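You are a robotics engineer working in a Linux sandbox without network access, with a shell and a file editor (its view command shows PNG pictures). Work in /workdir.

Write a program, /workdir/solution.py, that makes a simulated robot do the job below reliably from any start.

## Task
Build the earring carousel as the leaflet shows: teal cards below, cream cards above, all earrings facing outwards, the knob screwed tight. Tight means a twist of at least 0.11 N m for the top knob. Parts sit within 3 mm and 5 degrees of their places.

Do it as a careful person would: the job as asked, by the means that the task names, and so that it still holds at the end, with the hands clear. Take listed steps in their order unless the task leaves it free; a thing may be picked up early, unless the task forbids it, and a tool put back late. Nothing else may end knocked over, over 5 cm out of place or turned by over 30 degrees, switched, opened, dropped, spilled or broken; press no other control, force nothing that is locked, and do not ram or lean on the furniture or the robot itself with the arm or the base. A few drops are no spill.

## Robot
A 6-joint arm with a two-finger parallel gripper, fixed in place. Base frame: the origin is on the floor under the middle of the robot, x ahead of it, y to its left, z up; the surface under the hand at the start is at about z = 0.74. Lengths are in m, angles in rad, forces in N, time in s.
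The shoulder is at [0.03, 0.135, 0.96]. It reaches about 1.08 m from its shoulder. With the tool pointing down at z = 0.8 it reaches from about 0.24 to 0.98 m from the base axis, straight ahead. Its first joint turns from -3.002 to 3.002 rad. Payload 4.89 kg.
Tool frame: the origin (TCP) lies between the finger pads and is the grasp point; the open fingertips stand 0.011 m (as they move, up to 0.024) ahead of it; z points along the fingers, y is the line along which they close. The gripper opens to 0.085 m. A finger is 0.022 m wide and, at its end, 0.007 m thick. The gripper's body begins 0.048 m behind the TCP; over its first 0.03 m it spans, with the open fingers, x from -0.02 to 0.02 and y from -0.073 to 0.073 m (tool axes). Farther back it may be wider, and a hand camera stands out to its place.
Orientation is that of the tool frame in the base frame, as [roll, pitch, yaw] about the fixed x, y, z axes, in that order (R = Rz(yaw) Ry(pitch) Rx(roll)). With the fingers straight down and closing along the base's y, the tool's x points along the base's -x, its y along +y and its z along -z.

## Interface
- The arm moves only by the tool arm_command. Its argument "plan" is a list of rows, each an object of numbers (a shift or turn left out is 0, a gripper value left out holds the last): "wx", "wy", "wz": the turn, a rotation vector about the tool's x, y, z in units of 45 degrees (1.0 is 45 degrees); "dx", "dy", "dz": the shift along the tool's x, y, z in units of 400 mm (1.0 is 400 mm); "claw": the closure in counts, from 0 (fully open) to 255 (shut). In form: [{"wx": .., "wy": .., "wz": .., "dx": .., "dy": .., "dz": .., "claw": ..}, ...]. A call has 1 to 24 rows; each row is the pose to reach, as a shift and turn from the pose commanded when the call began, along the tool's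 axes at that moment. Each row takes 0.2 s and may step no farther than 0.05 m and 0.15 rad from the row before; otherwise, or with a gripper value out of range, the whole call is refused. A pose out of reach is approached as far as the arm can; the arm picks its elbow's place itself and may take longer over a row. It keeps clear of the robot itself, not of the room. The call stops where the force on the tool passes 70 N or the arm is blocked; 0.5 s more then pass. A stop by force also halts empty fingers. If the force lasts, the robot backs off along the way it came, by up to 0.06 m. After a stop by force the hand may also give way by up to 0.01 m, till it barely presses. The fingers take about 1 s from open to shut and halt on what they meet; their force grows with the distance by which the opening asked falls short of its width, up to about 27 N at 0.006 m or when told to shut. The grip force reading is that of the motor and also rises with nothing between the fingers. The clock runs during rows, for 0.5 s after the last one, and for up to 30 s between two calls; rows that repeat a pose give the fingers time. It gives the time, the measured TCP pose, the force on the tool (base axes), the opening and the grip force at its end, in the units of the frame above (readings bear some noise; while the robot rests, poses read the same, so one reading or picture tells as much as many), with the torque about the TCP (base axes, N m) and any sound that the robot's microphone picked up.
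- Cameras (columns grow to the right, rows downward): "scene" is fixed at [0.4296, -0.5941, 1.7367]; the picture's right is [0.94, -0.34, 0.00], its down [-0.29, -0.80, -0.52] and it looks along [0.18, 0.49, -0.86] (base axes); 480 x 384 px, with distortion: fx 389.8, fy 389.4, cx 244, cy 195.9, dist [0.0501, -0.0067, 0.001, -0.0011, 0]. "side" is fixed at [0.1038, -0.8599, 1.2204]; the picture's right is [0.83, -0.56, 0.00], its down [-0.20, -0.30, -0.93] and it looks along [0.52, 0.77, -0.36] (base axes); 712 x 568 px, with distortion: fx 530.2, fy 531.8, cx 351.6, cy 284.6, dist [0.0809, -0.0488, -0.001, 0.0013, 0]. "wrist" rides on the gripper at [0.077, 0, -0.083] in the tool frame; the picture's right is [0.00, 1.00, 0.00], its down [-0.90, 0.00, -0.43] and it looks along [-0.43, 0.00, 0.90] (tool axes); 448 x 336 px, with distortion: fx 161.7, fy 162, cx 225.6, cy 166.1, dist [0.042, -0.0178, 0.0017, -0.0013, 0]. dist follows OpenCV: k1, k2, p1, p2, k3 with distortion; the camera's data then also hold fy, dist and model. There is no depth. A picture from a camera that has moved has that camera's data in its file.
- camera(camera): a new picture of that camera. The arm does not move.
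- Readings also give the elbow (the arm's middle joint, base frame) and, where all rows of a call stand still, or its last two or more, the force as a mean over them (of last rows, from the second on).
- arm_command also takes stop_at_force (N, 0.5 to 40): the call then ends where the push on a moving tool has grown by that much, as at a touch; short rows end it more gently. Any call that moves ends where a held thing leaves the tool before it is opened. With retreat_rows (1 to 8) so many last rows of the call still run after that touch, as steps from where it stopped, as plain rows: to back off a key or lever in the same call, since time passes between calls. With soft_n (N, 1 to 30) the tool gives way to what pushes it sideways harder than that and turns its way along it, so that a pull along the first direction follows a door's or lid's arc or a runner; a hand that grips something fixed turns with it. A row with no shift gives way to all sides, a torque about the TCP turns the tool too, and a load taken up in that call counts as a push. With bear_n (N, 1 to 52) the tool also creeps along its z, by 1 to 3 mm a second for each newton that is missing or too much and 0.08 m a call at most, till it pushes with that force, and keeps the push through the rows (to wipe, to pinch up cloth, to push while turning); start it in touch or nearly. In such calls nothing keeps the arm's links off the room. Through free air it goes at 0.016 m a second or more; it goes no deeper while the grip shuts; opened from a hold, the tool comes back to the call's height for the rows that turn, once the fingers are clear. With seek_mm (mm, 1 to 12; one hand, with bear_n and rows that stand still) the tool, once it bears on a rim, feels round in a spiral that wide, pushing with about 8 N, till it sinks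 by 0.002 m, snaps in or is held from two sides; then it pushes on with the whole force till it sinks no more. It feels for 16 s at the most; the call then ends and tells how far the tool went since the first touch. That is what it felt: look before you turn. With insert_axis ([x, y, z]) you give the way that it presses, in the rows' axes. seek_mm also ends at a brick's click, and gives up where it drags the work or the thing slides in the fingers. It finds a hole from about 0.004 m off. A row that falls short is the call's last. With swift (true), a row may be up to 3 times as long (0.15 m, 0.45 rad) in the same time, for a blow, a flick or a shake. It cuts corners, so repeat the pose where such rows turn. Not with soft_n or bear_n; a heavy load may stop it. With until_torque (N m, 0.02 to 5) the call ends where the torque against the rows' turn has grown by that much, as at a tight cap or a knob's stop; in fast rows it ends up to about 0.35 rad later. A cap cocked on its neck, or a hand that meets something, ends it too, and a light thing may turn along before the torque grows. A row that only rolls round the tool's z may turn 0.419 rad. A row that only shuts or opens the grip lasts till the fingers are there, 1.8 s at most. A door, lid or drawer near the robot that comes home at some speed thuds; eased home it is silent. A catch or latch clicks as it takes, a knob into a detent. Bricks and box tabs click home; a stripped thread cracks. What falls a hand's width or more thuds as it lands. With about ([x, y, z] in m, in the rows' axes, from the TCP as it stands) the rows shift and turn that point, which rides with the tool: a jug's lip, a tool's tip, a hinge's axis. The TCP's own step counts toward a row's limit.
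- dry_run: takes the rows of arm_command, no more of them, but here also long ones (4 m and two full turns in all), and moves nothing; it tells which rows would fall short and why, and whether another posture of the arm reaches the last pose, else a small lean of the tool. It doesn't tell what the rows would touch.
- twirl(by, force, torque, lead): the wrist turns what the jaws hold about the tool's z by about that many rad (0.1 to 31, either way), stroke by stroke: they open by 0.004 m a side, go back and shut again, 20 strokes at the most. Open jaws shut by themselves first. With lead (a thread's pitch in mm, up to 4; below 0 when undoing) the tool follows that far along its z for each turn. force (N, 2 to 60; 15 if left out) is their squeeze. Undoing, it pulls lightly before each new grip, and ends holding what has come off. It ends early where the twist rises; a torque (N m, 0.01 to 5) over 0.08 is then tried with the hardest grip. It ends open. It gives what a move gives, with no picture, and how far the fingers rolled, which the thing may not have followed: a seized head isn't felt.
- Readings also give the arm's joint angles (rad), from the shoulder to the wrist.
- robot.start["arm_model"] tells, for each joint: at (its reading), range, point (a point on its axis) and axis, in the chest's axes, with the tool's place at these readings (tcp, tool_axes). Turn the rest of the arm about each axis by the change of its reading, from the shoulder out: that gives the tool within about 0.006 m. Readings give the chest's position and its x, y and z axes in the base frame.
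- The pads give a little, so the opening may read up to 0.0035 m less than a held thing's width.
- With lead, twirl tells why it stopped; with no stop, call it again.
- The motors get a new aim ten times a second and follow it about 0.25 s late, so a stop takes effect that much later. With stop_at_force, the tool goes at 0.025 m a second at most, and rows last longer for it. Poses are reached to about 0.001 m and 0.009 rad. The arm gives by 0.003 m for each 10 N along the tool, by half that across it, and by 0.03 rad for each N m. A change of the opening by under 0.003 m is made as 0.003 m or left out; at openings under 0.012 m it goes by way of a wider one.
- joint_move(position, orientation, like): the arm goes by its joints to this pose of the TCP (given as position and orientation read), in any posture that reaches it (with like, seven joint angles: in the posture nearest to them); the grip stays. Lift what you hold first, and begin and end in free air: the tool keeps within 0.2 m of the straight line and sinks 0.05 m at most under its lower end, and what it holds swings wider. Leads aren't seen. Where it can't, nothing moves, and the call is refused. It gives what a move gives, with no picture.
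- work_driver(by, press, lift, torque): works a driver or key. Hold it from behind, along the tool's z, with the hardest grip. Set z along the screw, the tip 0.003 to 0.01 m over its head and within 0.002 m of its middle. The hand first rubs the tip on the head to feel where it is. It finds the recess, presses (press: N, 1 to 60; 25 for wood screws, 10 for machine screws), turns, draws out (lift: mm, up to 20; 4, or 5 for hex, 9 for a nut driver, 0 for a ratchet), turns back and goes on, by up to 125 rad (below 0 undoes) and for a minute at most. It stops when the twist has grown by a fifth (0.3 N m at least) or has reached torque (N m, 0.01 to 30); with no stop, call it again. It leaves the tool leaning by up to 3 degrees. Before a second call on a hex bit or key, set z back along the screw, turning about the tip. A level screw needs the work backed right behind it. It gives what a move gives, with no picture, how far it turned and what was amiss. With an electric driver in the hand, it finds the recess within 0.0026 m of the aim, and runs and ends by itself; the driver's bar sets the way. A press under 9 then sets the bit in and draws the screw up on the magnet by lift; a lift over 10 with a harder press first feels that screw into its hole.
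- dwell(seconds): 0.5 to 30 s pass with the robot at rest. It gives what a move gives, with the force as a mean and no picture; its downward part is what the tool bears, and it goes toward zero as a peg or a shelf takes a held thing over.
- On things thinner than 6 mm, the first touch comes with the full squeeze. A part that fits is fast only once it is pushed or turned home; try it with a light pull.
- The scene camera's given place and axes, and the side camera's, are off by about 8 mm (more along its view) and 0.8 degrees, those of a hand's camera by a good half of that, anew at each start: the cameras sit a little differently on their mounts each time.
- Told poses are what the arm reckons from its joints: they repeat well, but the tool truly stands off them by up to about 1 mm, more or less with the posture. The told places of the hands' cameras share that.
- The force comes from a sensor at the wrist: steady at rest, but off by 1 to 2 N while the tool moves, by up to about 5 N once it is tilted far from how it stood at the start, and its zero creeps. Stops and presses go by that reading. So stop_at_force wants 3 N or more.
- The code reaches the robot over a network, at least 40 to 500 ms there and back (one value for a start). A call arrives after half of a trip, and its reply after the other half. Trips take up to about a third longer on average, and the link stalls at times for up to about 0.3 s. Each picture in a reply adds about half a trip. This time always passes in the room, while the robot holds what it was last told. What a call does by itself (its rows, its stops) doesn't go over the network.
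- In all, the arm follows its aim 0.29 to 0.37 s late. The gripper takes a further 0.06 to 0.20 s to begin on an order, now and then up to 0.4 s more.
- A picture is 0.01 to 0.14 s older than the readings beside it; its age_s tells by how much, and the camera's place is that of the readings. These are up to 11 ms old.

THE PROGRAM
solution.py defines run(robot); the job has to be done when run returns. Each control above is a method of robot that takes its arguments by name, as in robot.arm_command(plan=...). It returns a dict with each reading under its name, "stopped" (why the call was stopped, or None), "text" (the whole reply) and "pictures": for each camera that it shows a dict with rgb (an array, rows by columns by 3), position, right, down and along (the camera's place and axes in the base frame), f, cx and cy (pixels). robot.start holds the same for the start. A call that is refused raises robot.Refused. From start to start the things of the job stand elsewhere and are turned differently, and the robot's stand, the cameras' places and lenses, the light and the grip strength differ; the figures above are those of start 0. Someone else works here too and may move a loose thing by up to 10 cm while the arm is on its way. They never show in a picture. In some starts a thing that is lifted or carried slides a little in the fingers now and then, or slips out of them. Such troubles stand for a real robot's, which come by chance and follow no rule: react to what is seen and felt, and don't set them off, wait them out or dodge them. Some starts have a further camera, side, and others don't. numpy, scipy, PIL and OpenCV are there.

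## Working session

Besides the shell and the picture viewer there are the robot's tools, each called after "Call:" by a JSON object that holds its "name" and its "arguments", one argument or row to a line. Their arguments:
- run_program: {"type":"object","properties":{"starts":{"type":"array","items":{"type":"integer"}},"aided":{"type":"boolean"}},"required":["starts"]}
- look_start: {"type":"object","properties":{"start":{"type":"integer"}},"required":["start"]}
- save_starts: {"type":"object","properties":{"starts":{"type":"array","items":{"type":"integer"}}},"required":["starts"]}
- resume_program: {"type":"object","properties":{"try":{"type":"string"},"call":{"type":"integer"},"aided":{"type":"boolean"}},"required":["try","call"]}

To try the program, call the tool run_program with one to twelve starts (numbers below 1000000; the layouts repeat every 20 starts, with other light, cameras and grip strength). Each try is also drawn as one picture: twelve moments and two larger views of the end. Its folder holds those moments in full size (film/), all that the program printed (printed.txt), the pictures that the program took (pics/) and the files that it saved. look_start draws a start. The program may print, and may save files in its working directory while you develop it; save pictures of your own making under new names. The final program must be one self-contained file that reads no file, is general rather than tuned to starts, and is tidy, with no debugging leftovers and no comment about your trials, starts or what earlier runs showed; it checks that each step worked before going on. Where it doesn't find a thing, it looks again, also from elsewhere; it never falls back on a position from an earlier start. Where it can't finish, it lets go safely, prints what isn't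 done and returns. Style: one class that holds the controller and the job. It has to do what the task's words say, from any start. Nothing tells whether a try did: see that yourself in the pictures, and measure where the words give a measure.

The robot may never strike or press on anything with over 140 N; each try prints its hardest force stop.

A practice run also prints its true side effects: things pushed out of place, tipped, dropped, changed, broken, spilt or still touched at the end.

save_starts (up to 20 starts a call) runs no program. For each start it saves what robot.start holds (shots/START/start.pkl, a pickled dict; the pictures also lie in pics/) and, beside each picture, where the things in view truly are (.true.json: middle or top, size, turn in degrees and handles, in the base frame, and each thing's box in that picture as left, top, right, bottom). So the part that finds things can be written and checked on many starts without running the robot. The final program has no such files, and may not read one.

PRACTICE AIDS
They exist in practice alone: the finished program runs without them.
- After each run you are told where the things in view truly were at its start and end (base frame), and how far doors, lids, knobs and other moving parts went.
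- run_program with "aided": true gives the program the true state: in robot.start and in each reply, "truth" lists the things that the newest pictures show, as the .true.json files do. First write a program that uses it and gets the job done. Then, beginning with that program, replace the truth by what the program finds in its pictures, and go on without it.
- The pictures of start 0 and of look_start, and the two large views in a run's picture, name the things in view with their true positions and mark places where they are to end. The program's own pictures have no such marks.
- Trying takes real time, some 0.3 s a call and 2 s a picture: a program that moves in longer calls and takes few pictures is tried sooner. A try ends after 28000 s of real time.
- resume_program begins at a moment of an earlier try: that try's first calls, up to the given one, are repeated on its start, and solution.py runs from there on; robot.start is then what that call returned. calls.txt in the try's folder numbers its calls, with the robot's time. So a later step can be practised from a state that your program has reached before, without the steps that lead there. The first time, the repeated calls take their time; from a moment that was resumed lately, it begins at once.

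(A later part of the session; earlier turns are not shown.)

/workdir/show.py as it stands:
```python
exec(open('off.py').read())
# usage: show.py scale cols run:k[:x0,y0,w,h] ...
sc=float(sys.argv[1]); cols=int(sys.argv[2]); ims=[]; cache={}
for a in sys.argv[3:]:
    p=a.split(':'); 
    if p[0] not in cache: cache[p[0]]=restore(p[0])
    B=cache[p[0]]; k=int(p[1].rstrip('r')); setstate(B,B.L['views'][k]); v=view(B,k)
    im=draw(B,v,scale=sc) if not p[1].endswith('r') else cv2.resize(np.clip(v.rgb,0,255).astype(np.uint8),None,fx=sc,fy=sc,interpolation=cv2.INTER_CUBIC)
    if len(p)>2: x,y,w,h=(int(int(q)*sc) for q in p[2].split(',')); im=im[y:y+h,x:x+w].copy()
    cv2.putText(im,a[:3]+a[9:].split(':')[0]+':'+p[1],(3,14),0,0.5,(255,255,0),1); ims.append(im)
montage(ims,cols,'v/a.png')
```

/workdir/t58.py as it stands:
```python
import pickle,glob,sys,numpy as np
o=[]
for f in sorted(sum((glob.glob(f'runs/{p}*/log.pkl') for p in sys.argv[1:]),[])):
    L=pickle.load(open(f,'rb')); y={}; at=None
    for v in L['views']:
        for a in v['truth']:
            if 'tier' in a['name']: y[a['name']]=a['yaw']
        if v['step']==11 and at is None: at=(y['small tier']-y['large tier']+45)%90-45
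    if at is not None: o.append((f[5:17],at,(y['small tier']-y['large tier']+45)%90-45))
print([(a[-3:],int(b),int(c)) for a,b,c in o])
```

Call:
{"name": "run_program", "arguments": {
  "starts": [171,172,173,174,175,176,177,178,179,180,181,182],
  "aided": true
}}

```text
start 171: the program ran to its end; ended at 1787 s after 749 calls; force stops 0; side effects: none; picture: runs/066_start171/film.png
truly, at the start (base frame, m): carousel foot middle [0.532, -0.056, 0.842], turned 172.0 degrees; bearing ring middle [0.886, 0.09, 0.745], turned 169.0 degrees; spacer tube middle [0.885, 0.333, 0.767], turned 95.0 degrees; large tier middle [0.508, 0.149, 0.76], turned 127.0 degrees; earring card middle [0.717, 0.298, 0.782], turned -93.0 degrees; earring card middle [0.708, 0.094, 0.782], turned -93.0 degrees; earring card middle [0.692, -0.143, 0.782], turned -81.0 degrees; earring card middle [0.703, -0.21, 0.782], turned -81.0 degrees; small tier middle [0.493, -0.291, 0.775], turned 85.0 degrees; earring card middle [0.714, 0.23, 0.782], turned -93.0 degrees; earring card middle [0.705, 0.026, 0.782], turned -93.0 degrees; earring card middle [0.681, -0.076, 0.782], turned -81.0 degrees; earring card middle [0.725, -0.344, 0.782], turned -81.0 degrees; top knob middle [0.58, -0.431, 0.749], turned -57.0 degrees; earring card middle [0.714, -0.277, 0.782], turned -81.0 degrees; card rack middle [0.705, -0.21, 0.751], turned -81.0 degrees
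truly, at the end (base frame, m): carousel foot middle [0.532, -0.056, 0.842], turned 172.0 degrees; bearing ring middle [0.532, -0.056, 0.761], turned 102.0 degrees; spacer tube middle [0.532, -0.056, 0.834], turned 44.0 degrees; large tier middle [0.532, -0.055, 0.786], turned 92.0 degrees; earring card middle [0.471, -0.058, 0.806], turned -88.0 degrees; earring card middle [0.533, -0.115, 0.806], turned 2.0 degrees; earring card middle [0.531, 0.005, 0.806], turned -178.0 degrees; earring card middle [0.591, -0.053, 0.806], turned 92.0 degrees; small tier middle [0.532, -0.056, 0.896], turned 0.0 degrees; earring card middle [0.575, -0.056, 0.901], turned 90.0 degrees; earring card middle [0.532, -0.099, 0.901], turned 0.0 degrees; earring card middle [0.532, -0.013, 0.901], turned -180.0 degrees; earring card middle [0.489, -0.056, 0.901], turned -90.0 degrees; top knob middle [0.532, -0.056, 0.941], turned -56.0 degrees; card rack middle [0.705, -0.21, 0.751], turned -81.0 degrees; earring card middle [0.711, 0.162, 0.782], turned -93.0 degrees
Setback at the large tier: the arm stopped in row 0: the held thing left the tool.
Setback at teal card 3: the arm stopped in row 0: the held thing left the tool.
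Setback at teal card 4: the arm stopped in row 0: the held thing left the tool.
Setback at the small tier: the arm stopped in row 0: the held thing left the tool.
Setback at cream card 3: the arm stopped in row 0: the held thing left the tool.
Setback at cream card 4: the arm stopped in row 0: the held thing left the tool.
The carousel is built.

start 172: the program ran to its end; ended at 2305 s after 861 calls; force stops 0; side effects: none; picture: runs/066_start172/film.png
truly, at the start (base frame, m): carousel foot middle [0.655, -0.044, 0.842], turned -105.0 degrees; bearing ring middle [0.573, 0.361, 0.745], turned -157.0 degrees; spacer tube middle [0.648, 0.474, 0.767], turned 87.0 degrees; large tier middle [0.596, 0.183, 0.76], turned -155.0 degrees; earring card middle [0.846, 0.406, 0.782], turned -88.0 degrees; earring card middle [0.854, 0.202, 0.782], turned -88.0 degrees; earring card middle [0.798, -0.146, 0.782], turned -94.0 degrees; earring card middle [0.793, -0.214, 0.782], turned -94.0 degrees; small tier middle [0.424, -0.232, 0.775], turned 86.0 degrees; earring card middle [0.849, 0.338, 0.782], turned -88.0 degrees; earring card middle [0.857, 0.134, 0.782], turned -88.0 degrees; earring card middle [0.802, -0.078, 0.782], turned -94.0 degrees; earring card middle [0.784, -0.349, 0.782], turned -94.0 degrees; top knob middle [0.648, -0.363, 0.749], turned -147.0 degrees; earring card middle [0.789, -0.281, 0.782], turned -94.0 degrees; card rack middle [0.795, -0.214, 0.751], turned -94.0 degrees
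truly, at the end (base frame, m): carousel foot middle [0.656, -0.044, 0.842], turned -105.0 degrees; bearing ring middle [0.656, -0.044, 0.761], turned 65.0 degrees; spacer tube middle [0.656, -0.044, 0.834], turned 65.0 degrees; large tier middle [0.656, -0.044, 0.786], turned -159.0 degrees; earring card middle [0.635, 0.013, 0.806], turned -159.0 degrees; earring card middle [0.713, -0.023, 0.806], turned 111.0 degrees; earring card middle [0.677, -0.101, 0.806], turned 21.0 degrees; earring card middle [0.599, -0.066, 0.806], turned -69.0 degrees; small tier middle [0.656, -0.044, 0.896], turned 111.0 degrees; earring card middle [0.617, -0.059, 0.901], turned -69.0 degrees; earring card middle [0.696, -0.028, 0.901], turned 111.0 degrees; earring card middle [0.642, -0.004, 0.901], turned -159.0 degrees; earring card middle [0.672, -0.083, 0.901], turned 21.0 degrees; top knob middle [0.656, -0.044, 0.941], turned -139.0 degrees; leaflet middle [0.966, -0.147, 0.873], turned -88.0 degrees; card rack middle [0.795, -0.214, 0.751], turned -94.0 degrees
Setback at the ring: the arm stopped in row 12: the held thing left the tool; the commanded pose is now the measured one.
Setback at teal card 2: the arm stopped in row 0: the held thing left the tool.
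Setback at teal card 3: the arm stopped in row 0: the held thing left the tool.
Setback at the small tier: the arm stopped in row 0: the held thing left the tool.
Setback at the small tier: the arm stopped in row 14: the held thing left the tool; the commanded pose is now the measured one.
Setback at cream card 1: the arm stopped in row 0: the held thing left the tool.
Setback at cream card 1: the arm stopped in row 5: the held thing left the tool; the commanded pose is now the measured one.
Setback at cream card 2: the arm stopped in row 0: the held thing left the tool.
The carousel is built.

start 173: the program ran to its end; ended at 1747 s after 785 calls; force stops 0; side effects: none; picture: runs/066_start173/film.png
truly, at the start (base frame, m): carousel foot middle [0.636, -0.115, 0.842], turned 17.0 degrees; bearing ring middle [0.883, 0.186, 0.745], turned -119.0 degrees; spacer tube middle [0.907, -0.067, 0.767], turned -18.0 degrees; large tier middle [0.611, 0.109, 0.76], turned -112.0 degrees; earring card middle [0.78, 0.196, 0.782], turned -83.0 degrees; earring card middle [0.805, -0.007, 0.782], turned -83.0 degrees; earring card middle [0.839, -0.29, 0.782], turned -92.0 degrees; earring card middle [0.836, -0.358, 0.782], turned -92.0 degrees; small tier middle [0.669, -0.335, 0.775], turned 168.0 degrees; earring card middle [0.788, 0.128, 0.782], turned -83.0 degrees; earring card middle [0.814, -0.074, 0.782], turned -83.0 degrees; earring card middle [0.842, -0.222, 0.782], turned -92.0 degrees; earring card middle [0.83, -0.494, 0.782], turned -92.0 degrees; top knob middle [0.629, -0.454, 0.749], turned 80.0 degrees; earring card middle [0.797, 0.061, 0.782], turned -83.0 degrees; card rack middle [0.799, 0.061, 0.751], turned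 -83.0 degrees
truly, at the end (base frame, m): carousel foot middle [0.637, -0.115, 0.842], turned 18.0 degrees; bearing ring middle [0.636, -0.115, 0.761], turned -131.0 degrees; spacer tube middle [0.637, -0.115, 0.834], turned -35.0 degrees; large tier middle [0.637, -0.114, 0.786], turned -137.0 degrees; earring card middle [0.678, -0.158, 0.806], turned 43.0 degrees; earring card middle [0.681, -0.073, 0.806], turned 133.0 degrees; earring card middle [0.596, -0.069, 0.806], turned -137.0 degrees; earring card middle [0.592, -0.154, 0.806], turned -47.0 degrees; small tier middle [0.636, -0.115, 0.896], turned -136.0 degrees; earring card middle [0.608, -0.085, 0.901], turned -137.0 degrees; earring card middle [0.606, -0.145, 0.901], turned -46.0 degrees; earring card middle [0.668, -0.086, 0.901], turned 134.0 degrees; earring card middle [0.666, -0.146, 0.901], turned 44.0 degrees; top knob middle [0.637, -0.115, 0.941], turned 84.0 degrees; earring card middle [0.797, 0.061, 0.782], turned -83.0 degrees; card rack middle [0.838, -0.358, 0.751], turned -92.0 degrees
Setback at the ring: the arm stopped in row 3: the held thing left the tool; the commanded pose is now the measured one.
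Setback at the large tier: the arm stopped in row 0: the held thing left the tool.
Setback at teal card 3: the arm stopped in row 0: the held thing left the tool.
Setback at teal card 4: the arm stopped in row 0: the held thing left the tool.
Setback at the small tier: the arm stopped in row 0: the held thing left the tool.
Setback at cream card 1: the arm stopped in row 0: the held thing left the tool.
Setback at cream card 2: the arm stopped in row 11: the held thing left the tool; the commanded pose is now the measured one.
The carousel is built.

start 174: the program ran to its end; ended at 1886 s after 866 calls; force stops 0; side effects: none; picture: runs/066_start174/film.png
truly, at the start (base frame, m): carousel foot middle [0.649, -0.252, 0.842], turned 170.0 degrees; bearing ring middle [0.57, 0.277, 0.745], turned 94.0 degrees; spacer tube middle [0.759, 0.252, 0.767], turned 179.0 degrees; large tier middle [0.556, -0.02, 0.76], turned 169.0 degrees; earring card middle [0.856, 0.142, 0.782], turned -99.0 degrees; earring card middle [0.826, -0.06, 0.782], turned -99.0 degrees; earring card middle [0.801, -0.364, 0.782], turned -90.0 degrees; earring card middle [0.801, -0.432, 0.782], turned -90.0 degrees; small tier middle [0.577, -0.514, 0.775], turned 179.0 degrees; earring card middle [0.846, 0.075, 0.782], turned -99.0 degrees; earring card middle [0.816, -0.127, 0.782], turned -99.0 degrees; earring card middle [0.802, -0.296, 0.782], turned -90.0 degrees; earring card middle [0.801, -0.568, 0.782], turned -90.0 degrees; top knob middle [0.79, -0.644, 0.749], turned -22.0 degrees; earring card middle [0.836, 0.008, 0.782], turned -99.0 degrees; card rack middle [0.838, 0.007, 0.751], turned -99.0 degrees
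truly, at the end (base frame, m): carousel foot middle [0.649, -0.252, 0.842], turned 170.0 degrees; bearing ring middle [0.649, -0.252, 0.761], turned 68.0 degrees; spacer tube middle [0.648, -0.252, 0.834], turned 174.0 degrees; large tier middle [0.648, -0.252, 0.786], turned 158.0 degrees; earring card middle [0.671, -0.195, 0.806], turned 158.0 degrees; earring card middle [0.705, -0.274, 0.806], turned 68.0 degrees; earring card middle [0.625, -0.308, 0.806], turned -22.0 degrees; earring card middle [0.592, -0.228, 0.806], turned -112.0 degrees; small tier middle [0.648, -0.252, 0.896], turned 157.0 degrees; earring card middle [0.633, -0.291, 0.901], turned -23.0 degrees; earring card middle [0.664, -0.213, 0.901], turned 157.0 degrees; earring card middle [0.609, -0.236, 0.901], turned -113.0 degrees; earring card middle [0.688, -0.268, 0.901], turned 67.0 degrees; top knob middle [0.649, -0.252, 0.941], turned -42.0 degrees; card rack middle [0.803, -0.432, 0.751], turned -90.0 degrees; earring card middle [0.801, -0.5, 0.782], turned -90.0 degrees
Setback at the ring: the arm stopped in row 0: the held thing left the tool.
Setback at the large tier: the arm stopped in row 0: the held thing left the tool.
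Setback at teal card 1: the arm stopped in row 0: the held thing left the tool.
Setback at teal card 3: the arm stopped in row 0: the held thing left the tool.
Setback at teal card 4: the arm stopped in row 0: the held thing left the tool.
Setback at the knob: the knob is not where it was.
Setback at the knob: the arm stopped in row 0: the held thing left the tool.
Setback at cream card 1: the arm stopped in row 0: the held thing left the tool.
Setback at cream card 4: the arm stopped in row 0: the held thing left the tool.
The carousel is built.

start 175: the program ran to its end; ended at 1167 s after 515 calls; force stops 0; side effects: none; picture: runs/066_start175/film.png
truly, at the start (base frame, m): carousel foot middle [0.614, -0.073, 0.842], turned 66.0 degrees; bearing ring middle [0.696, 0.054, 0.745], turned 95.0 degrees; spacer tube middle [0.715, 0.199, 0.767], turned -159.0 degrees; large tier middle [0.582, 0.206, 0.76], turned 164.0 degrees; earring card middle [0.793, 0.336, 0.782], turned -90.0 degrees; earring card middle [0.793, 0.132, 0.782], turned -90.0 degrees; earring card middle [0.775, -0.263, 0.782], turned -91.0 degrees; earring card middle [0.774, -0.331, 0.782], turned -91.0 degrees; small tier middle [0.612, -0.286, 0.775], turned 39.0 degrees; earring card middle [0.793, 0.268, 0.782], turned -90.0 degrees; earring card middle [0.793, 0.064, 0.782], turned -90.0 degrees; earring card middle [0.777, -0.195, 0.782], turned -91.0 degrees; earring card middle [0.771, -0.467, 0.782], turned -91.0 degrees; top knob middle [0.621, -0.403, 0.749], turned 36.0 degrees
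truly, at the end (base frame, m): carousel foot middle [0.614, -0.073, 0.842], turned 66.0 degrees; bearing ring middle [0.614, -0.073, 0.761], turned 53.0 degrees; spacer tube middle [0.614, -0.073, 0.834], turned -157.0 degrees; large tier middle [0.613, -0.073, 0.786], turned 136.0 degrees; earring card middle [0.656, -0.029, 0.806], turned 136.0 degrees; earring card middle [0.573, -0.116, 0.806], turned -44.0 degrees; earring card middle [0.657, -0.115, 0.806], turned 46.0 degrees; earring card middle [0.57, -0.031, 0.806], turned -134.0 degrees; small tier middle [0.614, -0.073, 0.896], turned 47.0 degrees; earring card middle [0.582, -0.045, 0.901], turned -133.0 degrees; earring card middle [0.645, -0.101, 0.901], turned 47.0 degrees; earring card middle [0.642, -0.042, 0.901], turned 137.0 degrees; earring card middle [0.585, -0.104, 0.901], turned -43.0 degrees; top knob middle [0.614, -0.073, 0.941], turned 42.0 degrees; card rack middle [0.776, -0.331, 0.751], turned -91.0 degrees; earring card middle [0.774, -0.399, 0.782], turned -91.0 degrees
Setback at teal card 3: the arm stopped in row 0: the held thing left the tool.
Setback at teal card 4: the arm stopped in row 0: the held thing left the tool.
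Setback at cream card 4: the arm stopped in row 0: the held thing left the tool.
The carousel is built.

start 176: the program ran to its end; ended at 1754 s after 703 calls; force stops 0; side effects: none; picture: runs/066_start176/film.png
truly, at the start (base frame, m): carousel foot middle [0.697, -0.054, 0.842], turned 61.0 degrees; bearing ring middle [0.724, 0.434, 0.745], turned 31.0 degrees; spacer tube middle [0.808, 0.45, 0.767], turned 115.0 degrees; large tier middle [0.637, 0.192, 0.76], turned -122.0 degrees; earring card middle [0.874, 0.348, 0.782], turned -81.0 degrees; earring card middle [0.906, 0.147, 0.782], turned -81.0 degrees; earring card middle [0.847, -0.217, 0.782], turned -87.0 degrees; earring card middle [0.851, -0.285, 0.782], turned -87.0 degrees; small tier middle [0.726, -0.252, 0.775], turned 166.0 degrees; earring card middle [0.885, 0.281, 0.782], turned -81.0 degrees; earring card middle [0.917, 0.079, 0.782], turned -81.0 degrees; earring card middle [0.844, -0.149, 0.782], turned -87.0 degrees; earring card middle [0.858, -0.421, 0.782], turned -87.0 degrees; top knob middle [0.66, -0.383, 0.749], turned -50.0 degrees
truly, at the end (base frame, m): carousel foot middle [0.697, -0.054, 0.842], turned 61.0 degrees; bearing ring middle [0.697, -0.053, 0.761], turned 1.0 degrees; spacer tube middle [0.697, -0.053, 0.834], turned 106.0 degrees; large tier middle [0.697, -0.053, 0.786], turned -111.0 degrees; earring card middle [0.719, 0.002, 0.806], turned 159.0 degrees; earring card middle [0.64, -0.033, 0.806], turned -111.0 degrees; earring card middle [0.754, -0.074, 0.806], turned 69.0 degrees; earring card middle [0.676, -0.11, 0.806], turned -21.0 degrees; small tier middle [0.697, -0.053, 0.896], turned 158.0 degrees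; earring card middle [0.681, -0.093, 0.901], turned -22.0 degrees; earring card middle [0.737, -0.068, 0.901], turned 68.0 degrees; earring card middle [0.712, -0.014, 0.901], turned 158.0 degrees; earring card middle [0.657, -0.038, 0.901], turned -112.0 degrees; top knob middle [0.697, -0.054, 0.941], turned -45.0 degrees; card rack middle [0.853, -0.285, 0.751], turned -87.0 degrees; earring card middle [0.855, -0.353, 0.782], turned -87.0 degrees
Setback at the ring: the arm stopped in row 0: the held thing left the tool.
Setback at the large tier: the arm stopped in row 6: the held thing left the tool; the commanded pose is now the measured one.
Setback at teal card 1: the arm stopped in row 0: the held thing left the tool.
Setback at teal card 4: the arm stopped in row 0: the held thing left the tool.
Setback at the spacer: the arm stopped in row 0: the held thing left the tool.
Setback at cream card 2: the arm stopped in row 0: the held thing left the tool.
Setback at cream card 2: the arm stopped in row 24: the held thing left the tool; the commanded pose is now the measured one.
The carousel is built.

start 177: the program ran to its end; ended at 2159 s after 901 calls; force stops 0; side effects: none; picture: runs/066_start177/film.png
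truly, at the start (base frame, m): carousel foot middle [0.602, -0.095, 0.842], turned 67.0 degrees; bearing ring middle [0.879, 0.427, 0.745], turned -133.0 degrees; spacer tube middle [0.902, 0.354, 0.767], turned -171.0 degrees; large tier middle [0.563, 0.134, 0.76], turned -81.0 degrees; earring card middle [0.934, 0.237, 0.782], turned -106.0 degrees; earring card middle [0.877, 0.041, 0.782], turned -106.0 degrees; earring card middle [0.778, -0.226, 0.782], turned -91.0 degrees; earring card middle [0.777, -0.294, 0.782], turned -91.0 degrees; small tier middle [0.636, -0.288, 0.775], turned -68.0 degrees; earring card middle [0.915, 0.172, 0.782], turned -106.0 degrees; earring card middle [0.858, -0.024, 0.782], turned -106.0 degrees; earring card middle [0.78, -0.158, 0.782], turned -91.0 degrees; earring card middle [0.774, -0.43, 0.782], turned -91.0 degrees; top knob middle [0.432, -0.352, 0.749], turned 66.0 degrees; card rack middle [0.779, -0.294, 0.751], turned -91.0 degrees; earring card middle [0.775, -0.362, 0.782], turned -91.0 degrees
truly, at the end (base frame, m): carousel foot middle [0.602, -0.095, 0.842], turned 67.0 degrees; bearing ring middle [0.602, -0.095, 0.761], turned -157.0 degrees; spacer tube middle [0.602, -0.095, 0.834], turned 133.0 degrees; large tier middle [0.602, -0.095, 0.786], turned -91.0 degrees; earring card middle [0.542, -0.094, 0.806], turned -91.0 degrees; earring card middle [0.663, -0.095, 0.806], turned 89.0 degrees; earring card middle [0.603, -0.036, 0.806], turned 179.0 degrees; earring card middle [0.601, -0.156, 0.806], turned -1.0 degrees; small tier middle [0.603, -0.095, 0.896], turned -91.0 degrees; earring card middle [0.645, -0.095, 0.901], turned 89.0 degrees; earring card middle [0.603, -0.055, 0.901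], turned 179.0 degrees; earring card middle [0.602, -0.135, 0.901], turned -1.0 degrees; earring card middle [0.56, -0.094, 0.901], turned -91.0 degrees; top knob middle [0.602, -0.095, 0.941], turned 69.0 degrees; earring card middle [0.896, 0.107, 0.782], turned -106.0 degrees
Setback at teal card 2: the arm stopped in row 0: the held thing left the tool.
Setback at teal card 2: the arm stopped in row 8: the held thing left the tool; the commanded pose is now the measured one.
Setback at teal card 3: the arm stopped in row 0: the held thing left the tool.
Setback at the spacer: the arm stopped in row 0: the held thing left the tool.
Setback at cream card 1: the arm stopped in row 0: the held thing left the tool.
Setback at cream card 2: the arm stopped in row 0: the held thing left the tool.
Setback at cream card 4: the arm stopped in row 0: the held thing left the tool.
The carousel is built.

start 178: the program ran to its end; ended at 1039 s after 475 calls; force stops 0; side effects: none; picture: runs/066_start178/film.png
truly, at the start (base frame, m): carousel foot middle [0.608, -0.186, 0.842], turned -78.0 degrees; bearing ring middle [0.64, 0.306, 0.745], turned -124.0 degrees; spacer tube middle [0.591, -0.072, 0.767], turned -1.0 degrees; large tier middle [0.543, 0.064, 0.76], turned 109.0 degrees; earring card middle [0.773, 0.221, 0.782], turned -76.0 degrees; earring card middle [0.823, 0.023, 0.782], turned -76.0 degrees; earring card middle [0.753, -0.336, 0.782], turned -89.0 degrees; earring card middle [0.754, -0.404, 0.782], turned -89.0 degrees; small tier middle [0.573, -0.485, 0.775], turned -114.0 degrees; earring card middle [0.79, 0.155, 0.782], turned -76.0 degrees; earring card middle [0.84, -0.043, 0.782], turned -76.0 degrees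; earring card middle [0.751, -0.268, 0.782], turned -89.0 degrees; earring card middle [0.758, -0.54, 0.782], turned -89.0 degrees; top knob middle [0.686, -0.365, 0.749], turned -106.0 degrees
truly, at the end (base frame, m): carousel foot middle [0.608, -0.186, 0.842], turned -78.0 degrees; bearing ring middle [0.609, -0.186, 0.761], turned -133.0 degrees; spacer tube middle [0.609, -0.186, 0.834], turned 1.0 degrees; large tier middle [0.608, -0.186, 0.786], turned 67.0 degrees; earring card middle [0.585, -0.241, 0.806], turned -23.0 degrees; earring card middle [0.663, -0.209, 0.806], turned 67.0 degrees; earring card middle [0.631, -0.13, 0.806], turned 157.0 degrees; earring card middle [0.553, -0.162, 0.806], turned -113.0 degrees; small tier middle [0.608, -0.186, 0.896], turned -113.0 degrees; earring card middle [0.79, 0.155, 0.782], turned -76.0 degrees; earring card middle [0.841, -0.043, 0.782], turned -76.0 degrees; earring card middle [0.751, -0.268, 0.782], turned -89.0 degrees; earring card middle [0.758, -0.54, 0.782], turned -89.0 degrees; top knob middle [0.668, -0.24, 0.753], turned -133.0 degrees; earring card middle [0.756, -0.472, 0.782], turned -89.0 degrees; card rack middle [0.756, -0.404, 0.751], turned -89.0 degrees
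Setback at teal card 1: the arm stopped in row 0: the held thing left the tool.
Setback at teal card 4: the arm stopped in row 0: the held thing left the tool.
Setback at the small tier: the arm stopped in row 0: the held thing left the tool.
Setback at the knob: the arm stopped in row 0: the held thing left the tool.
Setback at the knob: there is no clear way to take the knob.
Setback at the knob: there is no clear way to take the knob.
Setback at the knob: there is no clear way to take the knob.
Setback at the knob: there is no clear way to take the knob.
Setback at the knob: there is no clear way to take the knob.
Setback at the knob: there is no clear way to take the knob.
Setback at the knob: there is no clear way to take the knob.
Not done: the knob, cream card 1, cream card 2, cream card 3, cream card 4, the check of the cream cards

start 179: the program ran to its end; ended at 1581 s after 713 calls; force stops 0; side effects: none; picture: runs/066_start179/film.png
truly, at the start (base frame, m): carousel foot middle [0.567, -0.231, 0.842], turned -90.0 degrees; bearing ring middle [0.813, -0.145, 0.745], turned -112.0 degrees; spacer tube middle [0.631, 0.183, 0.767], turned -129.0 degrees; large tier middle [0.498, 0.018, 0.76], turned -176.0 degrees; earring card middle [0.742, 0.18, 0.782], turned -91.0 degrees; earring card middle [0.739, -0.024, 0.782], turned -91.0 degrees; earring card middle [0.746, -0.342, 0.782], turned -77.0 degrees; earring card middle [0.761, -0.408, 0.782], turned -77.0 degrees; small tier middle [0.568, -0.459, 0.775], turned -176.0 degrees; earring card middle [0.741, 0.112, 0.782], turned -91.0 degrees; earring card middle [0.739, -0.092, 0.782], turned -91.0 degrees; earring card middle [0.73, -0.276, 0.782], turned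 -77.0 degrees; earring card middle [0.793, -0.54, 0.782], turned -77.0 degrees; top knob middle [0.605, -0.357, 0.749], turned 72.0 degrees; earring card middle [0.74, 0.044, 0.782], turned -91.0 degrees; card rack middle [0.763, -0.408, 0.751], turned -77.0 degrees
truly, at the end (base frame, m): carousel foot middle [0.567, -0.231, 0.842], turned -90.0 degrees; bearing ring middle [0.567, -0.231, 0.761], turned -158.0 degrees; spacer tube middle [0.567, -0.231, 0.834], turned -135.0 degrees; large tier middle [0.567, -0.231, 0.786], turned 178.0 degrees; earring card middle [0.565, -0.291, 0.806], turned -2.0 degrees; earring card middle [0.57, -0.17, 0.806], turned 178.0 degrees; earring card middle [0.628, -0.233, 0.806], turned 88.0 degrees; earring card middle [0.507, -0.228, 0.806], turned -92.0 degrees; small tier middle [0.567, -0.231, 0.896], turned 177.0 degrees; earring card middle [0.569, -0.189, 0.901], turned 177.0 degrees; earring card middle [0.609, -0.232, 0.901], turned 88.0 degrees; earring card middle [0.564, -0.274, 0.901], turned -3.0 degrees; earring card middle [0.524, -0.229, 0.901], turned -93.0 degrees; top knob middle [0.567, -0.231, 0.941], turned 79.0 degrees
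Setback at teal card 3: the arm stopped in row 0: the held thing left the tool.
Setback at teal card 4: the arm stopped in row 0: the held thing left the tool.
Setback at the small tier: the arm stopped in row 0: the held thing left the tool.
Setback at cream card 2: the arm stopped in row 0: the held thing left the tool.
Setback at cream card 4: the arm stopped in row 0: the held thing left the tool.
The carousel is built.

start 180: the program ran to its end; ended at 3018 s after 1372 calls; force stops 0; side effects: none; picture: runs/066_start180/film.png
truly, at the start (base frame, m): carousel foot middle [0.538, -0.06, 0.842], turned 79.0 degrees; bearing ring middle [0.797, 0.428, 0.745], turned 68.0 degrees; spacer tube middle [0.786, 0.105, 0.767], turned -164.0 degrees; large tier middle [0.469, 0.152, 0.76], turned -132.0 degrees; earring card middle [0.718, 0.209, 0.782], turned -94.0 degrees; earring card middle [0.705, 0.005, 0.782], turned -94.0 degrees; earring card middle [0.807, -0.246, 0.782], turned -87.0 degrees; earring card middle [0.81, -0.313, 0.782], turned -87.0 degrees; small tier middle [0.49, -0.281, 0.775], turned -128.0 degrees; earring card middle [0.713, 0.141, 0.782], turned -94.0 degrees; earring card middle [0.7, -0.063, 0.782], turned -94.0 degrees; earring card middle [0.803, -0.178, 0.782], turned -87.0 degrees; earring card middle [0.817, -0.449, 0.782], turned -87.0 degrees; top knob middle [0.694, -0.358, 0.749], turned 153.0 degrees; earring card middle [0.709, 0.073, 0.782], turned -94.0 degrees; card rack middle [0.711, 0.073, 0.751], turned -94.0 degrees
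truly, at the end (base frame, m): carousel foot middle [0.538, -0.06, 0.842], turned 79.0 degrees; bearing ring middle [0.539, -0.06, 0.761], turned 90.0 degrees; spacer tube middle [0.539, -0.06, 0.834], turned 173.0 degrees; large tier middle [0.539, -0.059, 0.786], turned -137.0 degrees; earring card middle [0.498, -0.015, 0.806], turned -137.0 degrees; earring card middle [0.494, -0.1, 0.806], turned -47.0 degrees; earring card middle [0.583, -0.018, 0.806], turned 133.0 degrees; earring card middle [0.58, -0.103, 0.806], turned 43.0 degrees; small tier middle [0.538, -0.06, 0.896], turned -137.0 degrees; earring card middle [0.569, -0.03, 0.901], turned 133.0 degrees; earring card middle [0.508, -0.089, 0.901], turned -47.0 degrees; earring card middle [0.509, -0.029, 0.901], turned -137.0 degrees; earring card middle [0.568, -0.091, 0.901], turned 43.0 degrees; top knob middle [0.538, -0.06, 0.941], turned 153.0 degrees; earring card middle [0.709, 0.073, 0.782], turned -94.0 degrees; card rack middle [0.711, 0.073, 0.751], turned -94.0 degrees
Setback at the ring: the arm stopped in row 0: the held thing left the tool.
Setback at the large tier: the arm stopped in row 0: the held thing left the tool.
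Setback at teal card 1: the arm stopped in row 0: the held thing left the tool.
Setback at teal card 2: the arm stopped in row 0: the held thing left the tool.
Setback at teal card 3: the arm stopped in row 0: the held thing left the tool.
Setback at teal card 4: the arm stopped in row 0: the held thing left the tool.
Setback at the small tier: the arm stopped in row 0: the held thing left the tool.
Setback at cream card 1: the arm stopped in row 0: the held thing left the tool.
Setback at cream card 2: the arm stopped in row 0: the held thing left the tool.
Setback at cream card 4: the arm stopped in row 0: the held thing left the tool.
Setback at cream card 4: the arm stopped in row 14: the held thing left the tool; the commanded pose is now the measured one.
Setback at cream card 4: the arm stopped in row 23: the held thing left the tool; the commanded pose is now the measured one.
Setback at cream card 4: the arm stopped in row 1: the held thing left the tool; the commanded pose is now the measured one.
The carousel is built.

start 181: the program ran to its end; ended at 3237 s after 1743 calls; force stops 0; side effects: none; picture: runs/066_start181/film.png
truly, at the start (base frame, m): carousel foot middle [0.522, -0.202, 0.842], turned 178.0 degrees; bearing ring middle [0.617, 0.223, 0.745], turned 160.0 degrees; spacer tube middle [0.598, 0.156, 0.767], turned -3.0 degrees; large tier middle [0.545, 0.011, 0.76], turned 19.0 degrees; earring card middle [0.684, 0.153, 0.782], turned -89.0 degrees; earring card middle [0.688, -0.051, 0.782], turned -89.0 degrees; earring card middle [0.743, -0.382, 0.782], turned -90.0 degrees; earring card middle [0.743, -0.45, 0.782], turned -90.0 degrees; small tier middle [0.613, -0.374, 0.775], turned -78.0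 degrees; earring card middle [0.685, 0.085, 0.782], turned -89.0 degrees; earring card middle [0.69, -0.119, 0.782], turned -89.0 degrees; earring card middle [0.743, -0.314, 0.782], turned -90.0 degrees; earring card middle [0.743, -0.586, 0.782], turned -90.0 degrees; top knob middle [0.594, -0.634, 0.749], turned 8.0 degrees; card rack middle [0.745, -0.45, 0.751], turned -90.0 degrees; earring card middle [0.743, -0.518, 0.782], turned -90.0 degrees
truly, at the end (base frame, m): carousel foot middle [0.456, -0.208, 0.842], turned 176.0 degrees; bearing ring middle [0.456, -0.208, 0.761], turned 152.0 degrees; spacer tube middle [0.456, -0.208, 0.834], turned -20.0 degrees; large tier middle [0.456, -0.208, 0.786], turned -9.0 degrees; earring card middle [0.515, -0.218, 0.806], turned 81.0 degrees; earring card middle [0.376, -0.47, 0.742], turned 158.0 degrees; earring card middle [0.465, -0.148, 0.806], turned 171.0 degrees; earring card middle [0.447, -0.268, 0.806], turned -9.0 degrees; small tier middle [0.613, -0.374, 0.775], turned -78.0 degrees; earring card middle [0.685, 0.085, 0.782], turned -89.0 degrees; earring card middle [0.69, -0.119, 0.782], turned -89.0 degrees; earring card middle [0.743, -0.314, 0.782], turned -90.0 degrees; earring card middle [0.743, -0.586, 0.782], turned -90.0 degrees; top knob middle [0.594, -0.634, 0.749], turned 8.0 degrees; earring card middle [0.743, -0.518, 0.782], turned -90.0 degrees; card rack middle [0.745, -0.45, 0.751], turned -90.0 degrees
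Setback at the ring: the arm stopped in row 0: the held thing left the tool.
Setback at teal card 1: the arm stopped in row 0: the held thing left the tool.
Setback at teal card 3: the arm stopped in row 0: the held thing left the tool.
Setback at teal card 4: the arm stopped in row 0: the held thing left the tool.
Setback at the check of the teal cards: the teal card is not seen in its place.
Setback at the check of the teal cards: the teal card does not go in.
Setback at the check of the teal cards: the arm did not get where it was sent.
Setback at the check of the teal cards: the arm stopped in row 23: the held thing left the tool; the commanded pose is now the measured one.
Setback at the check of the teal cards: the teal card does not go in.
Setback at the check of the teal cards: the arm stopped in row 13: the held thing left the tool; the commanded pose is now the measured one.
Setback at the check of the teal cards: the teal card does not go in.
Setback at the check of the teal cards: the teal card does not go in.
Not done: the check of the teal cards, the small tier, the knob, cream card 1, cream card 2, cream card 3, cream card 4, the check of the cream cards

start 182: the program ran to its end; ended at 1712 s after 798 calls; force stops 0; side effects: ec low was dropped, not set down; ec ring was dropped, not set down; ec high was dropped, not set down; picture: runs/066_start182/film.png
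truly, at the start (base frame, m): carousel foot middle [0.647, -0.149, 0.842], turned 2.0 degrees; bearing ring middle [0.723, 0.202, 0.745], turned 168.0 degrees; spacer tube middle [0.861, 0.309, 0.767], turned -126.0 degrees; large tier middle [0.653, 0.041, 0.76], turned -77.0 degrees; earring card middle [0.846, 0.191, 0.782], turned -90.0 degrees; earring card middle [0.847, -0.013, 0.782], turned -90.0 degrees; earring card middle [0.863, -0.262, 0.782], turned -89.0 degrees; earring card middle [0.864, -0.33, 0.782], turned -89.0 degrees; small tier middle [0.7, -0.381, 0.775], turned -73.0 degrees; earring card middle [0.846, 0.123, 0.782], turned -90.0 degrees; earring card middle [0.848, -0.081, 0.782], turned -90.0 degrees; earring card middle [0.861, -0.194, 0.782], turned -89.0 degrees; earring card middle [0.867, -0.466, 0.782], turned -89.0 degrees; top knob middle [0.682, -0.49, 0.749], turned 146.0 degrees; earring card middle [0.847, 0.055, 0.782], turned -90.0 degrees
truly, at the end (base frame, m): carousel foot middle [0.647, -0.149, 0.842], turned 2.0 degrees; bearing ring middle [0.647, -0.148, 0.761], turned -130.0 degrees; spacer tube middle [0.647, -0.149, 0.834], turned -110.0 degrees; large tier middle [0.647, -0.148, 0.786], turned -75.0 degrees; earring card middle [0.663, -0.206, 0.806], turned 15.0 degrees; earring card middle [0.631, -0.09, 0.806], turned -165.0 degrees; earring card middle [0.59, -0.163, 0.806], turned -75.0 degrees; earring card middle [0.706, -0.132, 0.806], turned 105.0 degrees; small tier middle [0.647, -0.149, 0.896], turned -177.0 degrees; earring card middle [0.644, -0.106, 0.901], turned -177.0 degrees; earring card middle [0.648, -0.191, 0.901], turned 3.0 degrees; earring card middle [0.688, -0.147, 0.901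], turned 93.0 degrees; earring card middle [0.604, -0.151, 0.901], turned -87.0 degrees; top knob middle [0.647, -0.149, 0.941], turned 153.0 degrees
Setback at the ring: the arm stopped in row 0: the held thing left the tool.
Setback at the large tier: the arm stopped in row 0: the held thing left the tool.
Setback at teal card 1: the arm stopped in row 0: the held thing left the tool.
Setback at the spacer: the arm stopped in row 0: the held thing left the tool.
Setback at the small tier: the arm stopped in row 0: the held thing left the tool.
Setback at the small tier: the arm stopped in row 7: the held thing left the tool; the commanded pose is now the measured one.
Setback at cream card 2: the arm stopped in row 0: the held thing left the tool.
Setback at cream card 4: the arm stopped in row 0: the held thing left the tool.
The carousel is built.
```

```bash
cd /workdir; python3 t58.py 066; grep -n "STEP 10" -A 400 runs/066_start178/log.txt | grep -v "STOP \[3\]" | cut -c1-190 | head -42
```

```text
[('171', -2, -2), ('172', 0, 0), ('173', 0, 1), ('174', -1, -1), ('175', 0, 1), ('176', 0, -1), ('177', 0, 0), ('179', 0, -1), ('180', 0, 0), ('182', -12, -12)]
231:[421 866s] STEP 10 the knob
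232-[421 866s] PICK knob tilt 0 gyaw 0.0 roll -0.7 span 0.62 gaps [20. 20. 20. 20. 20. 12. 20.]
233-[424 869s]   measure knob v [77] True 37/37 move [-0.3 -0.5  0.   0.   0.  -0.5] err [-0.5 -0.8  0.4] yaw 0.0 tilt 0
234-[427 872s]   measure knob v [77, 78] True 77/78 move [ 0.2  0.   0.   0.   0.  -1.4] err [-0.3 -0.8  0.4] yaw 0.0 tilt 0
235-[432 879s]   hold kept 34 knob v 79 11/37 move [-0.  -0.1 -2.8  0.  -0.1  0.4] err [-0.5  0.2  0.5] yaw 0.0 tilt 0
236-[432 879s]   picked w 0.0255 err [-0.5  0.2  0.5] yaw 0.0 tilt 0
237-[432 879s]   ENTER roll -0.5 gaps [20.  14.9 20.  20.  20.  20.  20. ] held err [-0.5  0.2  0.5] yaw 0.0 tilt 0
238-[433 879s]    INJECT knob row 6 of 12
239-[434 879s]    STOP [] row 0: the held thing left the tool [0.631, -0.2069, 0.9942] [1.3, -0.3, 0.5] 0.0 
240-[435 879s]    SLIDE knob world [  33.5  -42.3 -221.2] tilt 0.0 -> 90.0 at [0.665, -0.249, 0.753] after 7.2 w 0.0
241-[435 884s] PRINT Setback at the knob: the arm stopped in row 0: the held thing left the tool.
242-[440 890s]   LOST ['knob'] v 80
243-[440 890s]   search knob [80] 0.33 at [ 738.3 -377.    45.4] lean 0 x_up 0.00 top 0 base None err [  73.3 -128.    32.8] yaw 0.0 tilt 90 cpu 0.7
244-[443 894s]   search knob [80, 81] 0.48 at [ 665.4 -243.2    8.2] lean 0 x_up 0.00 top 0 base None err [ 0.4  5.8 -4.4] yaw 0.0 tilt 90 cpu 1.3
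245-[446 900s]   search knob [80, 81, 82] 0.51 at [ 664.5 -247.8   12.7] lean 0 x_up 0.00 top 0 base None err [-0.5  1.2  0. ] yaw 0.0 tilt 90 cpu 1.9
246-[449 906s]   search knob [80, 81, 82, 83] 0.51 at [ 662.9 -244.7    8.2] lean 0 x_up 0.00 top 0 base None err [-2.1  4.3 -4.4] yaw 0.0 tilt 90 cpu 2.3
247-[452 911s]   search knob [80, 81, 82, 83, 84] 0.69 at [ 665.4 -249.3   12.4] lean 90 x_up -1.00 top 131 base None err [ 0.4 -0.3 -0.2] yaw 0.0 tilt 90 cpu 2.6
248-[452 911s]   LOCATED knob at [ 665.4 -249.3   12.4] lean 90 x_up -1.00 top 131 base None err [ 0.4 -0.3 -0.2] yaw 0.0 tilt 90
249-[455 926s]    STOP [5] row 7: the force on the tool changed by a [0.6632, -0.275, 0.7791] [0.8, -1.2, 0.7] 0.0 
250-[458 931s]   POKE True (68, array([ 666.6, -265.8,   12.2])) from at [ 665.4 -249.3   12.4] lean 90 x_up -1.00 top 131 base No
251-[461 934s]   search knob [85] 0.0 at [ 661.6 -258.4    8.2] lean 0 x_up 0.00 top 0 base None err [ -6.4 -18.4  -4.4] yaw 0.0 tilt 90 cpu 0.7
252-[464 939s]   search knob [85, 86] 0.7 at [ 667.7 -239.2   12.4] lean 90 x_up -1.00 top 127 base None err [-0.3  0.8 -0.2] yaw 0.0 tilt 90 cpu 1.2
253-[464 939s]   LOCATED knob at [ 667.7 -239.2   12.4] lean 90 x_up -1.00 top -53 base None err [-0.3  0.8 -0.2] yaw 0.0 tilt 90
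254-[464 939s]   POKE False False from at [ 667.7 -239.2   12.4] lean 90 x_up -1.00 top -53 base No
255-[464 939s] PRINT Setback at the knob: there is no clear way to take the knob.
256-[466 956s]   POKE False False from at [ 667.7 -239.2   12.4] lean 90 x_up -1.00 top -53 base No
257-[466 956s] PRINT Setback at the knob: there is no clear way to take the knob.
258-[468 970s]   POKE False False from at [ 667.7 -239.2   12.4] lean 90 x_up -1.00 top -53 base No
259-[468 970s] PRINT Setback at the knob: there is no clear way to take the knob.
260-[470 984s]   POKE False False from at [ 667.7 -239.2   12.4] lean 90 x_up -1.00 top -53 base No
261-[470 984s] PRINT Setback at the knob: there is no clear way to take the knob.
262-[472 999s]   POKE False False from at [ 667.7 -239.2   12.4] lean 90 x_up -1.00 top -53 base No
263-[472 999s] PRINT Setback at the knob: there is no clear way to take the knob.
264-[473 1012s]   POKE False False from at [ 667.7 -239.2   12.4] lean 90 x_up -1.00 top -53 base No
265-[473 1012s] PRINT Setback at the knob: there is no clear way to take the knob.
266-[474 1025s]   POKE False False from at [ 667.7 -239.2   12.4] lean 90 x_up -1.00 top -53 base No
267-[474 1025s] PRINT Setback at the knob: there is no clear way to take the knob.
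268-[474 1025s] STEP 11 clearing the hand
269-[475 1039s] PRINT Not done: the knob, cream card 1, cream card 2, cream card 3, cream card 4, the check of the cream cards
270-[475 1039s] real 1322 cpu 268 pics 87
```

```bash
cd /workdir; grep -n "STEP 9" -A 400 runs/066_start182/log.txt | grep -v "search" | cut -c1-200 | awk '/STEP 11/{exit} {print}' | tail -32
```

```text
244-[396 780s] PRINT Setback at the small tier: the arm stopped in row 7: the held thing left the tool; the commanded pose is now the measured one.
247-[404 794s]   LOCATED small tier at [ 555.5 -333.1   35. ] lean 0 x_up 0.00 top 0 base None err [-0.5 -0.1 -0.1] yaw -0.4 tilt 0
248-[404 794s] PICK small tier tilt 0 gyaw 135.0 roll -1.4 span 0.49 gaps [20. 20. 20. 20. 20. 20. 20.]
249-[407 799s]   measure small tier v [80] True 160/160 move [0.2 0.4 0.  0.  0.  0. ] err [-0.1 -0.4 -0.1] yaw -0.4 tilt 0
250-[410 802s]   measure small tier v [80, 81] True 381/392 move [-0.3 -0.2  0.   0.   0.  -0. ] err [-0.3 -0.1 -0.1] yaw -0.4 tilt 0
251-[415 810s]   hold CHANGED 223 small tier v 82 236/258 move [-0.1  0.2 -0.7 -0.  -0.7  0.1] err [-0.1  0.2 -0. ] yaw -0.3 tilt 0
252-[415 810s]   picked w 0.0333 err [-0.1  0.2 -0. ] yaw -0.3 tilt 0
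253-[415 810s]   ENTER roll -1.3 gaps [20. 20. 20. 20. 20. 20. 20.] held err [-0.1  0.2 -0. ] yaw -0.3 tilt 0
254-[418 814s]   hold CHANGED 191 small tier v 83 198/226 move [-0.1 -0.  -0.7  0.  -0.1 -0. ] err [ 0.7 -0.5 -0.5] yaw -0.5 tilt 1
255-[418 814s]   measure foot v [83] True 32/32 move [ 0.1 -0.6  0.   0.   0.   0. ] err [ 0.5 -0.3 -0.6] yaw 0.0 tilt 0
256-[421 824s]   entered [0.6 0.1] h 62.0 F [0.0, 0.6, -0.1]
257-[422 827s]   let go at 0.3 F [0.0, 0.4, 2.6]
258-[427 835s]   measure foot v [84] True 204/220 move [ 0.1 -1.1  0.   0.   0.  -0.2] err [ 0.5 -0.8 -0.6] yaw 0.0 tilt 0
259-[427 835s]   measure small tier v [84] True 206/223 move [-0.  0.  0.  0.  0.  0.] err [ 0.5 -0.8 -0.1] yaw -0.4 tilt 0
260-[427 835s]   seated small tier 207/223 move [-0.   0.   0.6  0.   0.  -0. ] err [ 0.5 -0.8 -0.1] yaw -0.4 tilt 0
261-[427 835s] STEP 10 the knob
262-[427 835s] PICK knob tilt 0 gyaw 22.5 roll -1.2 span 0.68 gaps [20. 20. 20. 20. 20. 12. 20.]
263-[430 840s]   measure knob v [85] True 37/37 move [ 1.3  0.7  0.   0.   0.  -0.3] err [-0.8 -0.3 -0.1] yaw 0.0 tilt 0
264-[433 842s]   measure knob v [85, 86] True 78/78 move [-0.2 -0.1  0.   0.   0.  -1.2] err [-0.9 -0.4 -0.1] yaw 0.0 tilt 0
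265-[438 850s]   hold kept 52 knob v 87 53/53 move [0.  0.1 0.  0.  0.1 0. ] err [-0.  -0.3 -0.3] yaw 0.0 tilt 0
266-[438 850s]   picked w 0.0255 err [-0.  -0.3 -0.3] yaw 0.0 tilt 0
267-[438 850s]   ENTER roll -0.9 gaps [20.  14.1 20.  20.  20.  20.  20. ] held err [-0.  -0.3 -0.3] yaw 0.0 tilt 0
268-[441 856s]   hold kept 39 knob v 88 6/43 move [-0.1  0.  -4.1 -0.  -0.   0.4] err [-0.3 -0.7  0.6] yaw 0.0 tilt 0
269-[441 856s]   measure foot v [88] True 215/233 move [0.  0.2 0.  0.  0.  0. ] err [ 0.5 -0.7 -0.6] yaw 0.0 tilt 0
270-[442 857s]    STOP [4] row 16: the force on the tool changed by  [0.6477, -0.1491, 0.9665] [-0.1, 0.1, 0.7] 0.0255 
271-[443 861s]   entered [0.  0.2] h 6.8 F [-0.1, 0.1, 0.7]
272-[444 861s]    TEXT None 19.199  [('carou', [0.647, -0.149, 0.842], 2.0, 0), ('large', [0.647, -0.148, 0.786], -75.0, 0), ('small', [0.647, -0.149, 0.896], -177.0, 0), ('top k', [0.647, -0.149, 0.9
273-[445 929s]    TEXT None 15.708  [('carou', [0.647, -0.149, 0.842], 2.0, 0), ('large', [0.647, -0.148, 0.786], -75.0, 0), ('small', [0.647, -0.149, 0.896], -177.0, 0), ('top k', [0.647, -0.149, 0.9
274-[446 994s]    TEXT the twist at the wrist rose to the torque asked for 2.199  [('carou', [0.647, -0.149, 0.842], 2.0, 0), ('large', [0.647, -0.148, 0.786], -75.0, 0), ('small', [0.647, -0.149, 0.8
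275-[447 1020s]    TEXT the twist at the wrist rose to the torque asked for 0.0  [('carou', [0.647, -0.149, 0.842], 2.0, 0), ('large', [0.647, -0.148, 0.786], -75.0, 0), ('small', [0.647, -0.149, 0.89
276-[451 1038s]   measure foot v [89] True 209/238 move [-0.4 -0.1  0.   0.   0.  -0. ] err [ 0.1 -1.  -0.6] yaw 0.0 tilt 0
277-[451 1038s]   seated knob 27/41 move [-0.   0.1 -1.1  0.   0.   0. ] err [ 0.1 -1.  -0.1] yaw 0.0 tilt 0
```

```bash
cd /workdir; grep -n "STEP 2 " -A 400 runs/066_start182/log.txt | grep  "large tier" | grep -v "PICK\|hold\|SLIDE\|STEP" | cut -c1-170 | head -30; grep -n "STEP 9" -A 30 runs/066_start182/log.txt | cut -c1-170 | head -12; python3 show.py 2 2 066_start178:86 066_start178:85
```

```text
60-[86 185s]   measure large tier v [23] True 211/245 move [-0.1  0.6  0.   0.   0.   0. ] err [-0.4  0.1 -0.1] yaw 0.1 tilt 0
61-[89 188s]   measure large tier v [23, 24] True 616/667 move [-0.1  0.1  0.   0.   0.  -0.1] err [-0.5  0.2 -0.1] yaw -0.0 tilt 0
65-[95 196s]    INJECT large tier row 6 of 13
68-[97 204s] PRINT Setback at the large tier: the arm stopped in row 0: the held thing left the tool.
69-[102 212s]   LOST ['large tier'] v 26
70-[102 212s]   search large tier [26] 0.92 at [644.6 -43.8  30.8] lean 9 x_up 0.03 top 86 base None err [-0.4  0.2 -0.3] yaw -0.4 tilt 8 cpu 1.7
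71-[105 217s]   search large tier [26, 27] 0.9 at [644.7 -43.9  30.6] lean 8 x_up 0.14 top 86 base None err [-0.3  0.1 -0.5] yaw -0.2 tilt 8 cpu 3.5
72-[105 217s]   LOCATED large tier at [644.7 -43.9  30.6] lean 8 x_up 0.14 top 86 base None err [-0.3  0.1 -0.5] yaw -0.2 tilt 8
78-[121 248s]   search large tier [28] 0.97 at [619.6 100.2  20. ] lean 0 x_up 0.00 top 0 base None err [-0.4 -0.8 -0.1] yaw 0.3 tilt 0 cpu 1.5
79-[124 256s]   search large tier [28, 29] 0.98 at [619.9 100.3  20. ] lean 0 x_up 0.00 top 0 base None err [-0.1 -0.7 -0.1] yaw 0.3 tilt 0 cpu 3.0
80-[124 256s]   LOCATED large tier at [619.9 100.3  20. ] lean 0 x_up 0.00 top 0 base None err [-0.1 -0.7 -0.1] yaw 0.3 tilt 0
82-[127 264s]   measure large tier v [30] True 220/244 move [-0.1 -0.3  0.   0.   0.  -0. ] err [-0.4 -0.7 -0.1] yaw 0.3 tilt 0
83-[130 266s]   measure large tier v [30, 31] True 616/669 move [-0.2  0.   0.   0.   0.   0. ] err [-0.4 -0.5 -0.1] yaw 0.3 tilt 0
92-[147 307s]   measure large tier v [34] True 236/236 move [ 0. -0.  0.  0.  0.  0.] err [ 0.5 -0.3 -0.1] yaw -0.5 tilt 0
93-[147 307s]   seated large tier 238/238 move [-0.   0.   0.4  0.   0.  -0. ] err [ 0.5 -0.3 -0.1] yaw -0.5 tilt 0
124-[208 444s]   measure large tier v [42] True 281/355 move [-0.2  0.1  0.   0.   0.   0. ] err [ 0.6 -0.1 -0.1] yaw -0.5 tilt 0
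138-[230 485s]   measure large tier v [46] True 251/297 move [-0.1 -0.5  0.   0.   0.   0. ] err [ 0.2 -0.2 -0.1] yaw -0.4 tilt 0
153-[252 525s]   measure large tier v [50] True 174/219 move [-0.4  0.1  0.   0.   0.   0.1] err [-0.1  0.2 -0.1] yaw -0.3 tilt 0
168-[273 563s]   measure large tier v [54] True 146/210 move [-0.9 -0.3  0.   0.   0.  -0.1] err [-0.1 -0.5 -0.1] yaw -0.5 tilt 0
229-[377 738s]    MOVED large tier [0.647, -0.149, 0.786] -87.0 1 -> [0.647, -0.148, 0.786] -75.0 0 tool [0.6461, -0.1495, 1.0359]
219:[363 723s] STEP 9 the small tier
220-[363 723s] PICK small tier tilt 0 gyaw -135.0 roll 1.4 span 0.64 gaps [20. 20. 20. 20. 20. 20. 20.]
221-[366 727s]   measure small tier v [73] True 161/161 move [0.2 0.8 0.  0.  0.  0.1] err [-0.7  0.2 -0.1] yaw -0.3 tilt 0
222-[369 730s]   measure small tier v [73, 74] True 379/393 move [-0.  -0.6  0.   0.   0.  -0.1] err [-0.6 -0.4 -0.1] yaw -0.4 tilt 0
223-[374 738s]   hold CHANGED 230 small tier v 75 248/256 move [-0.2  0.  -0.7 -0.  -0.9  0.1] err [-0.3 -0.5 -0.5] yaw -0.3 tilt 0
224-[374 738s]   picked w 0.0333 err [-0.3 -0.5 -0.5] yaw -0.3 tilt 0
225-[374 738s]   ENTER roll 1.8 gaps [20. 20. 20. 20. 20. 20. 20.] held err [-0.3 -0.5 -0.5] yaw -0.3 tilt 0
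226-[375 738s]    INJECT small tier row 10 of 14
227-[376 738s]    STOP [] row 0: the held thing left the tool [0.6461, -0.1495, 1.0359] [0.0, 0.0, 0.1] 0.0 
228-[377 738s]    MOVED spacer tube [0.647, -0.148, 0.834] -117.0 0 -> [0.647, -0.149, 0.834] -110.0 0 tool [0.6461, -0.1495, 1.0359]
229-[377 738s]    MOVED large tier [0.647, -0.149, 0.786] -87.0 1 -> [0.647, -0.148, 0.786] -75.0 0 tool [0.6461, -0.1495, 1.0359]
230-[377 738s]    MOVED earring card [0.651, -0.208, 0.805] 3.0 1 -> [0.663, -0.206, 0.806] 15.0 1 tool [0.6461, -0.1495, 1.0359]
```

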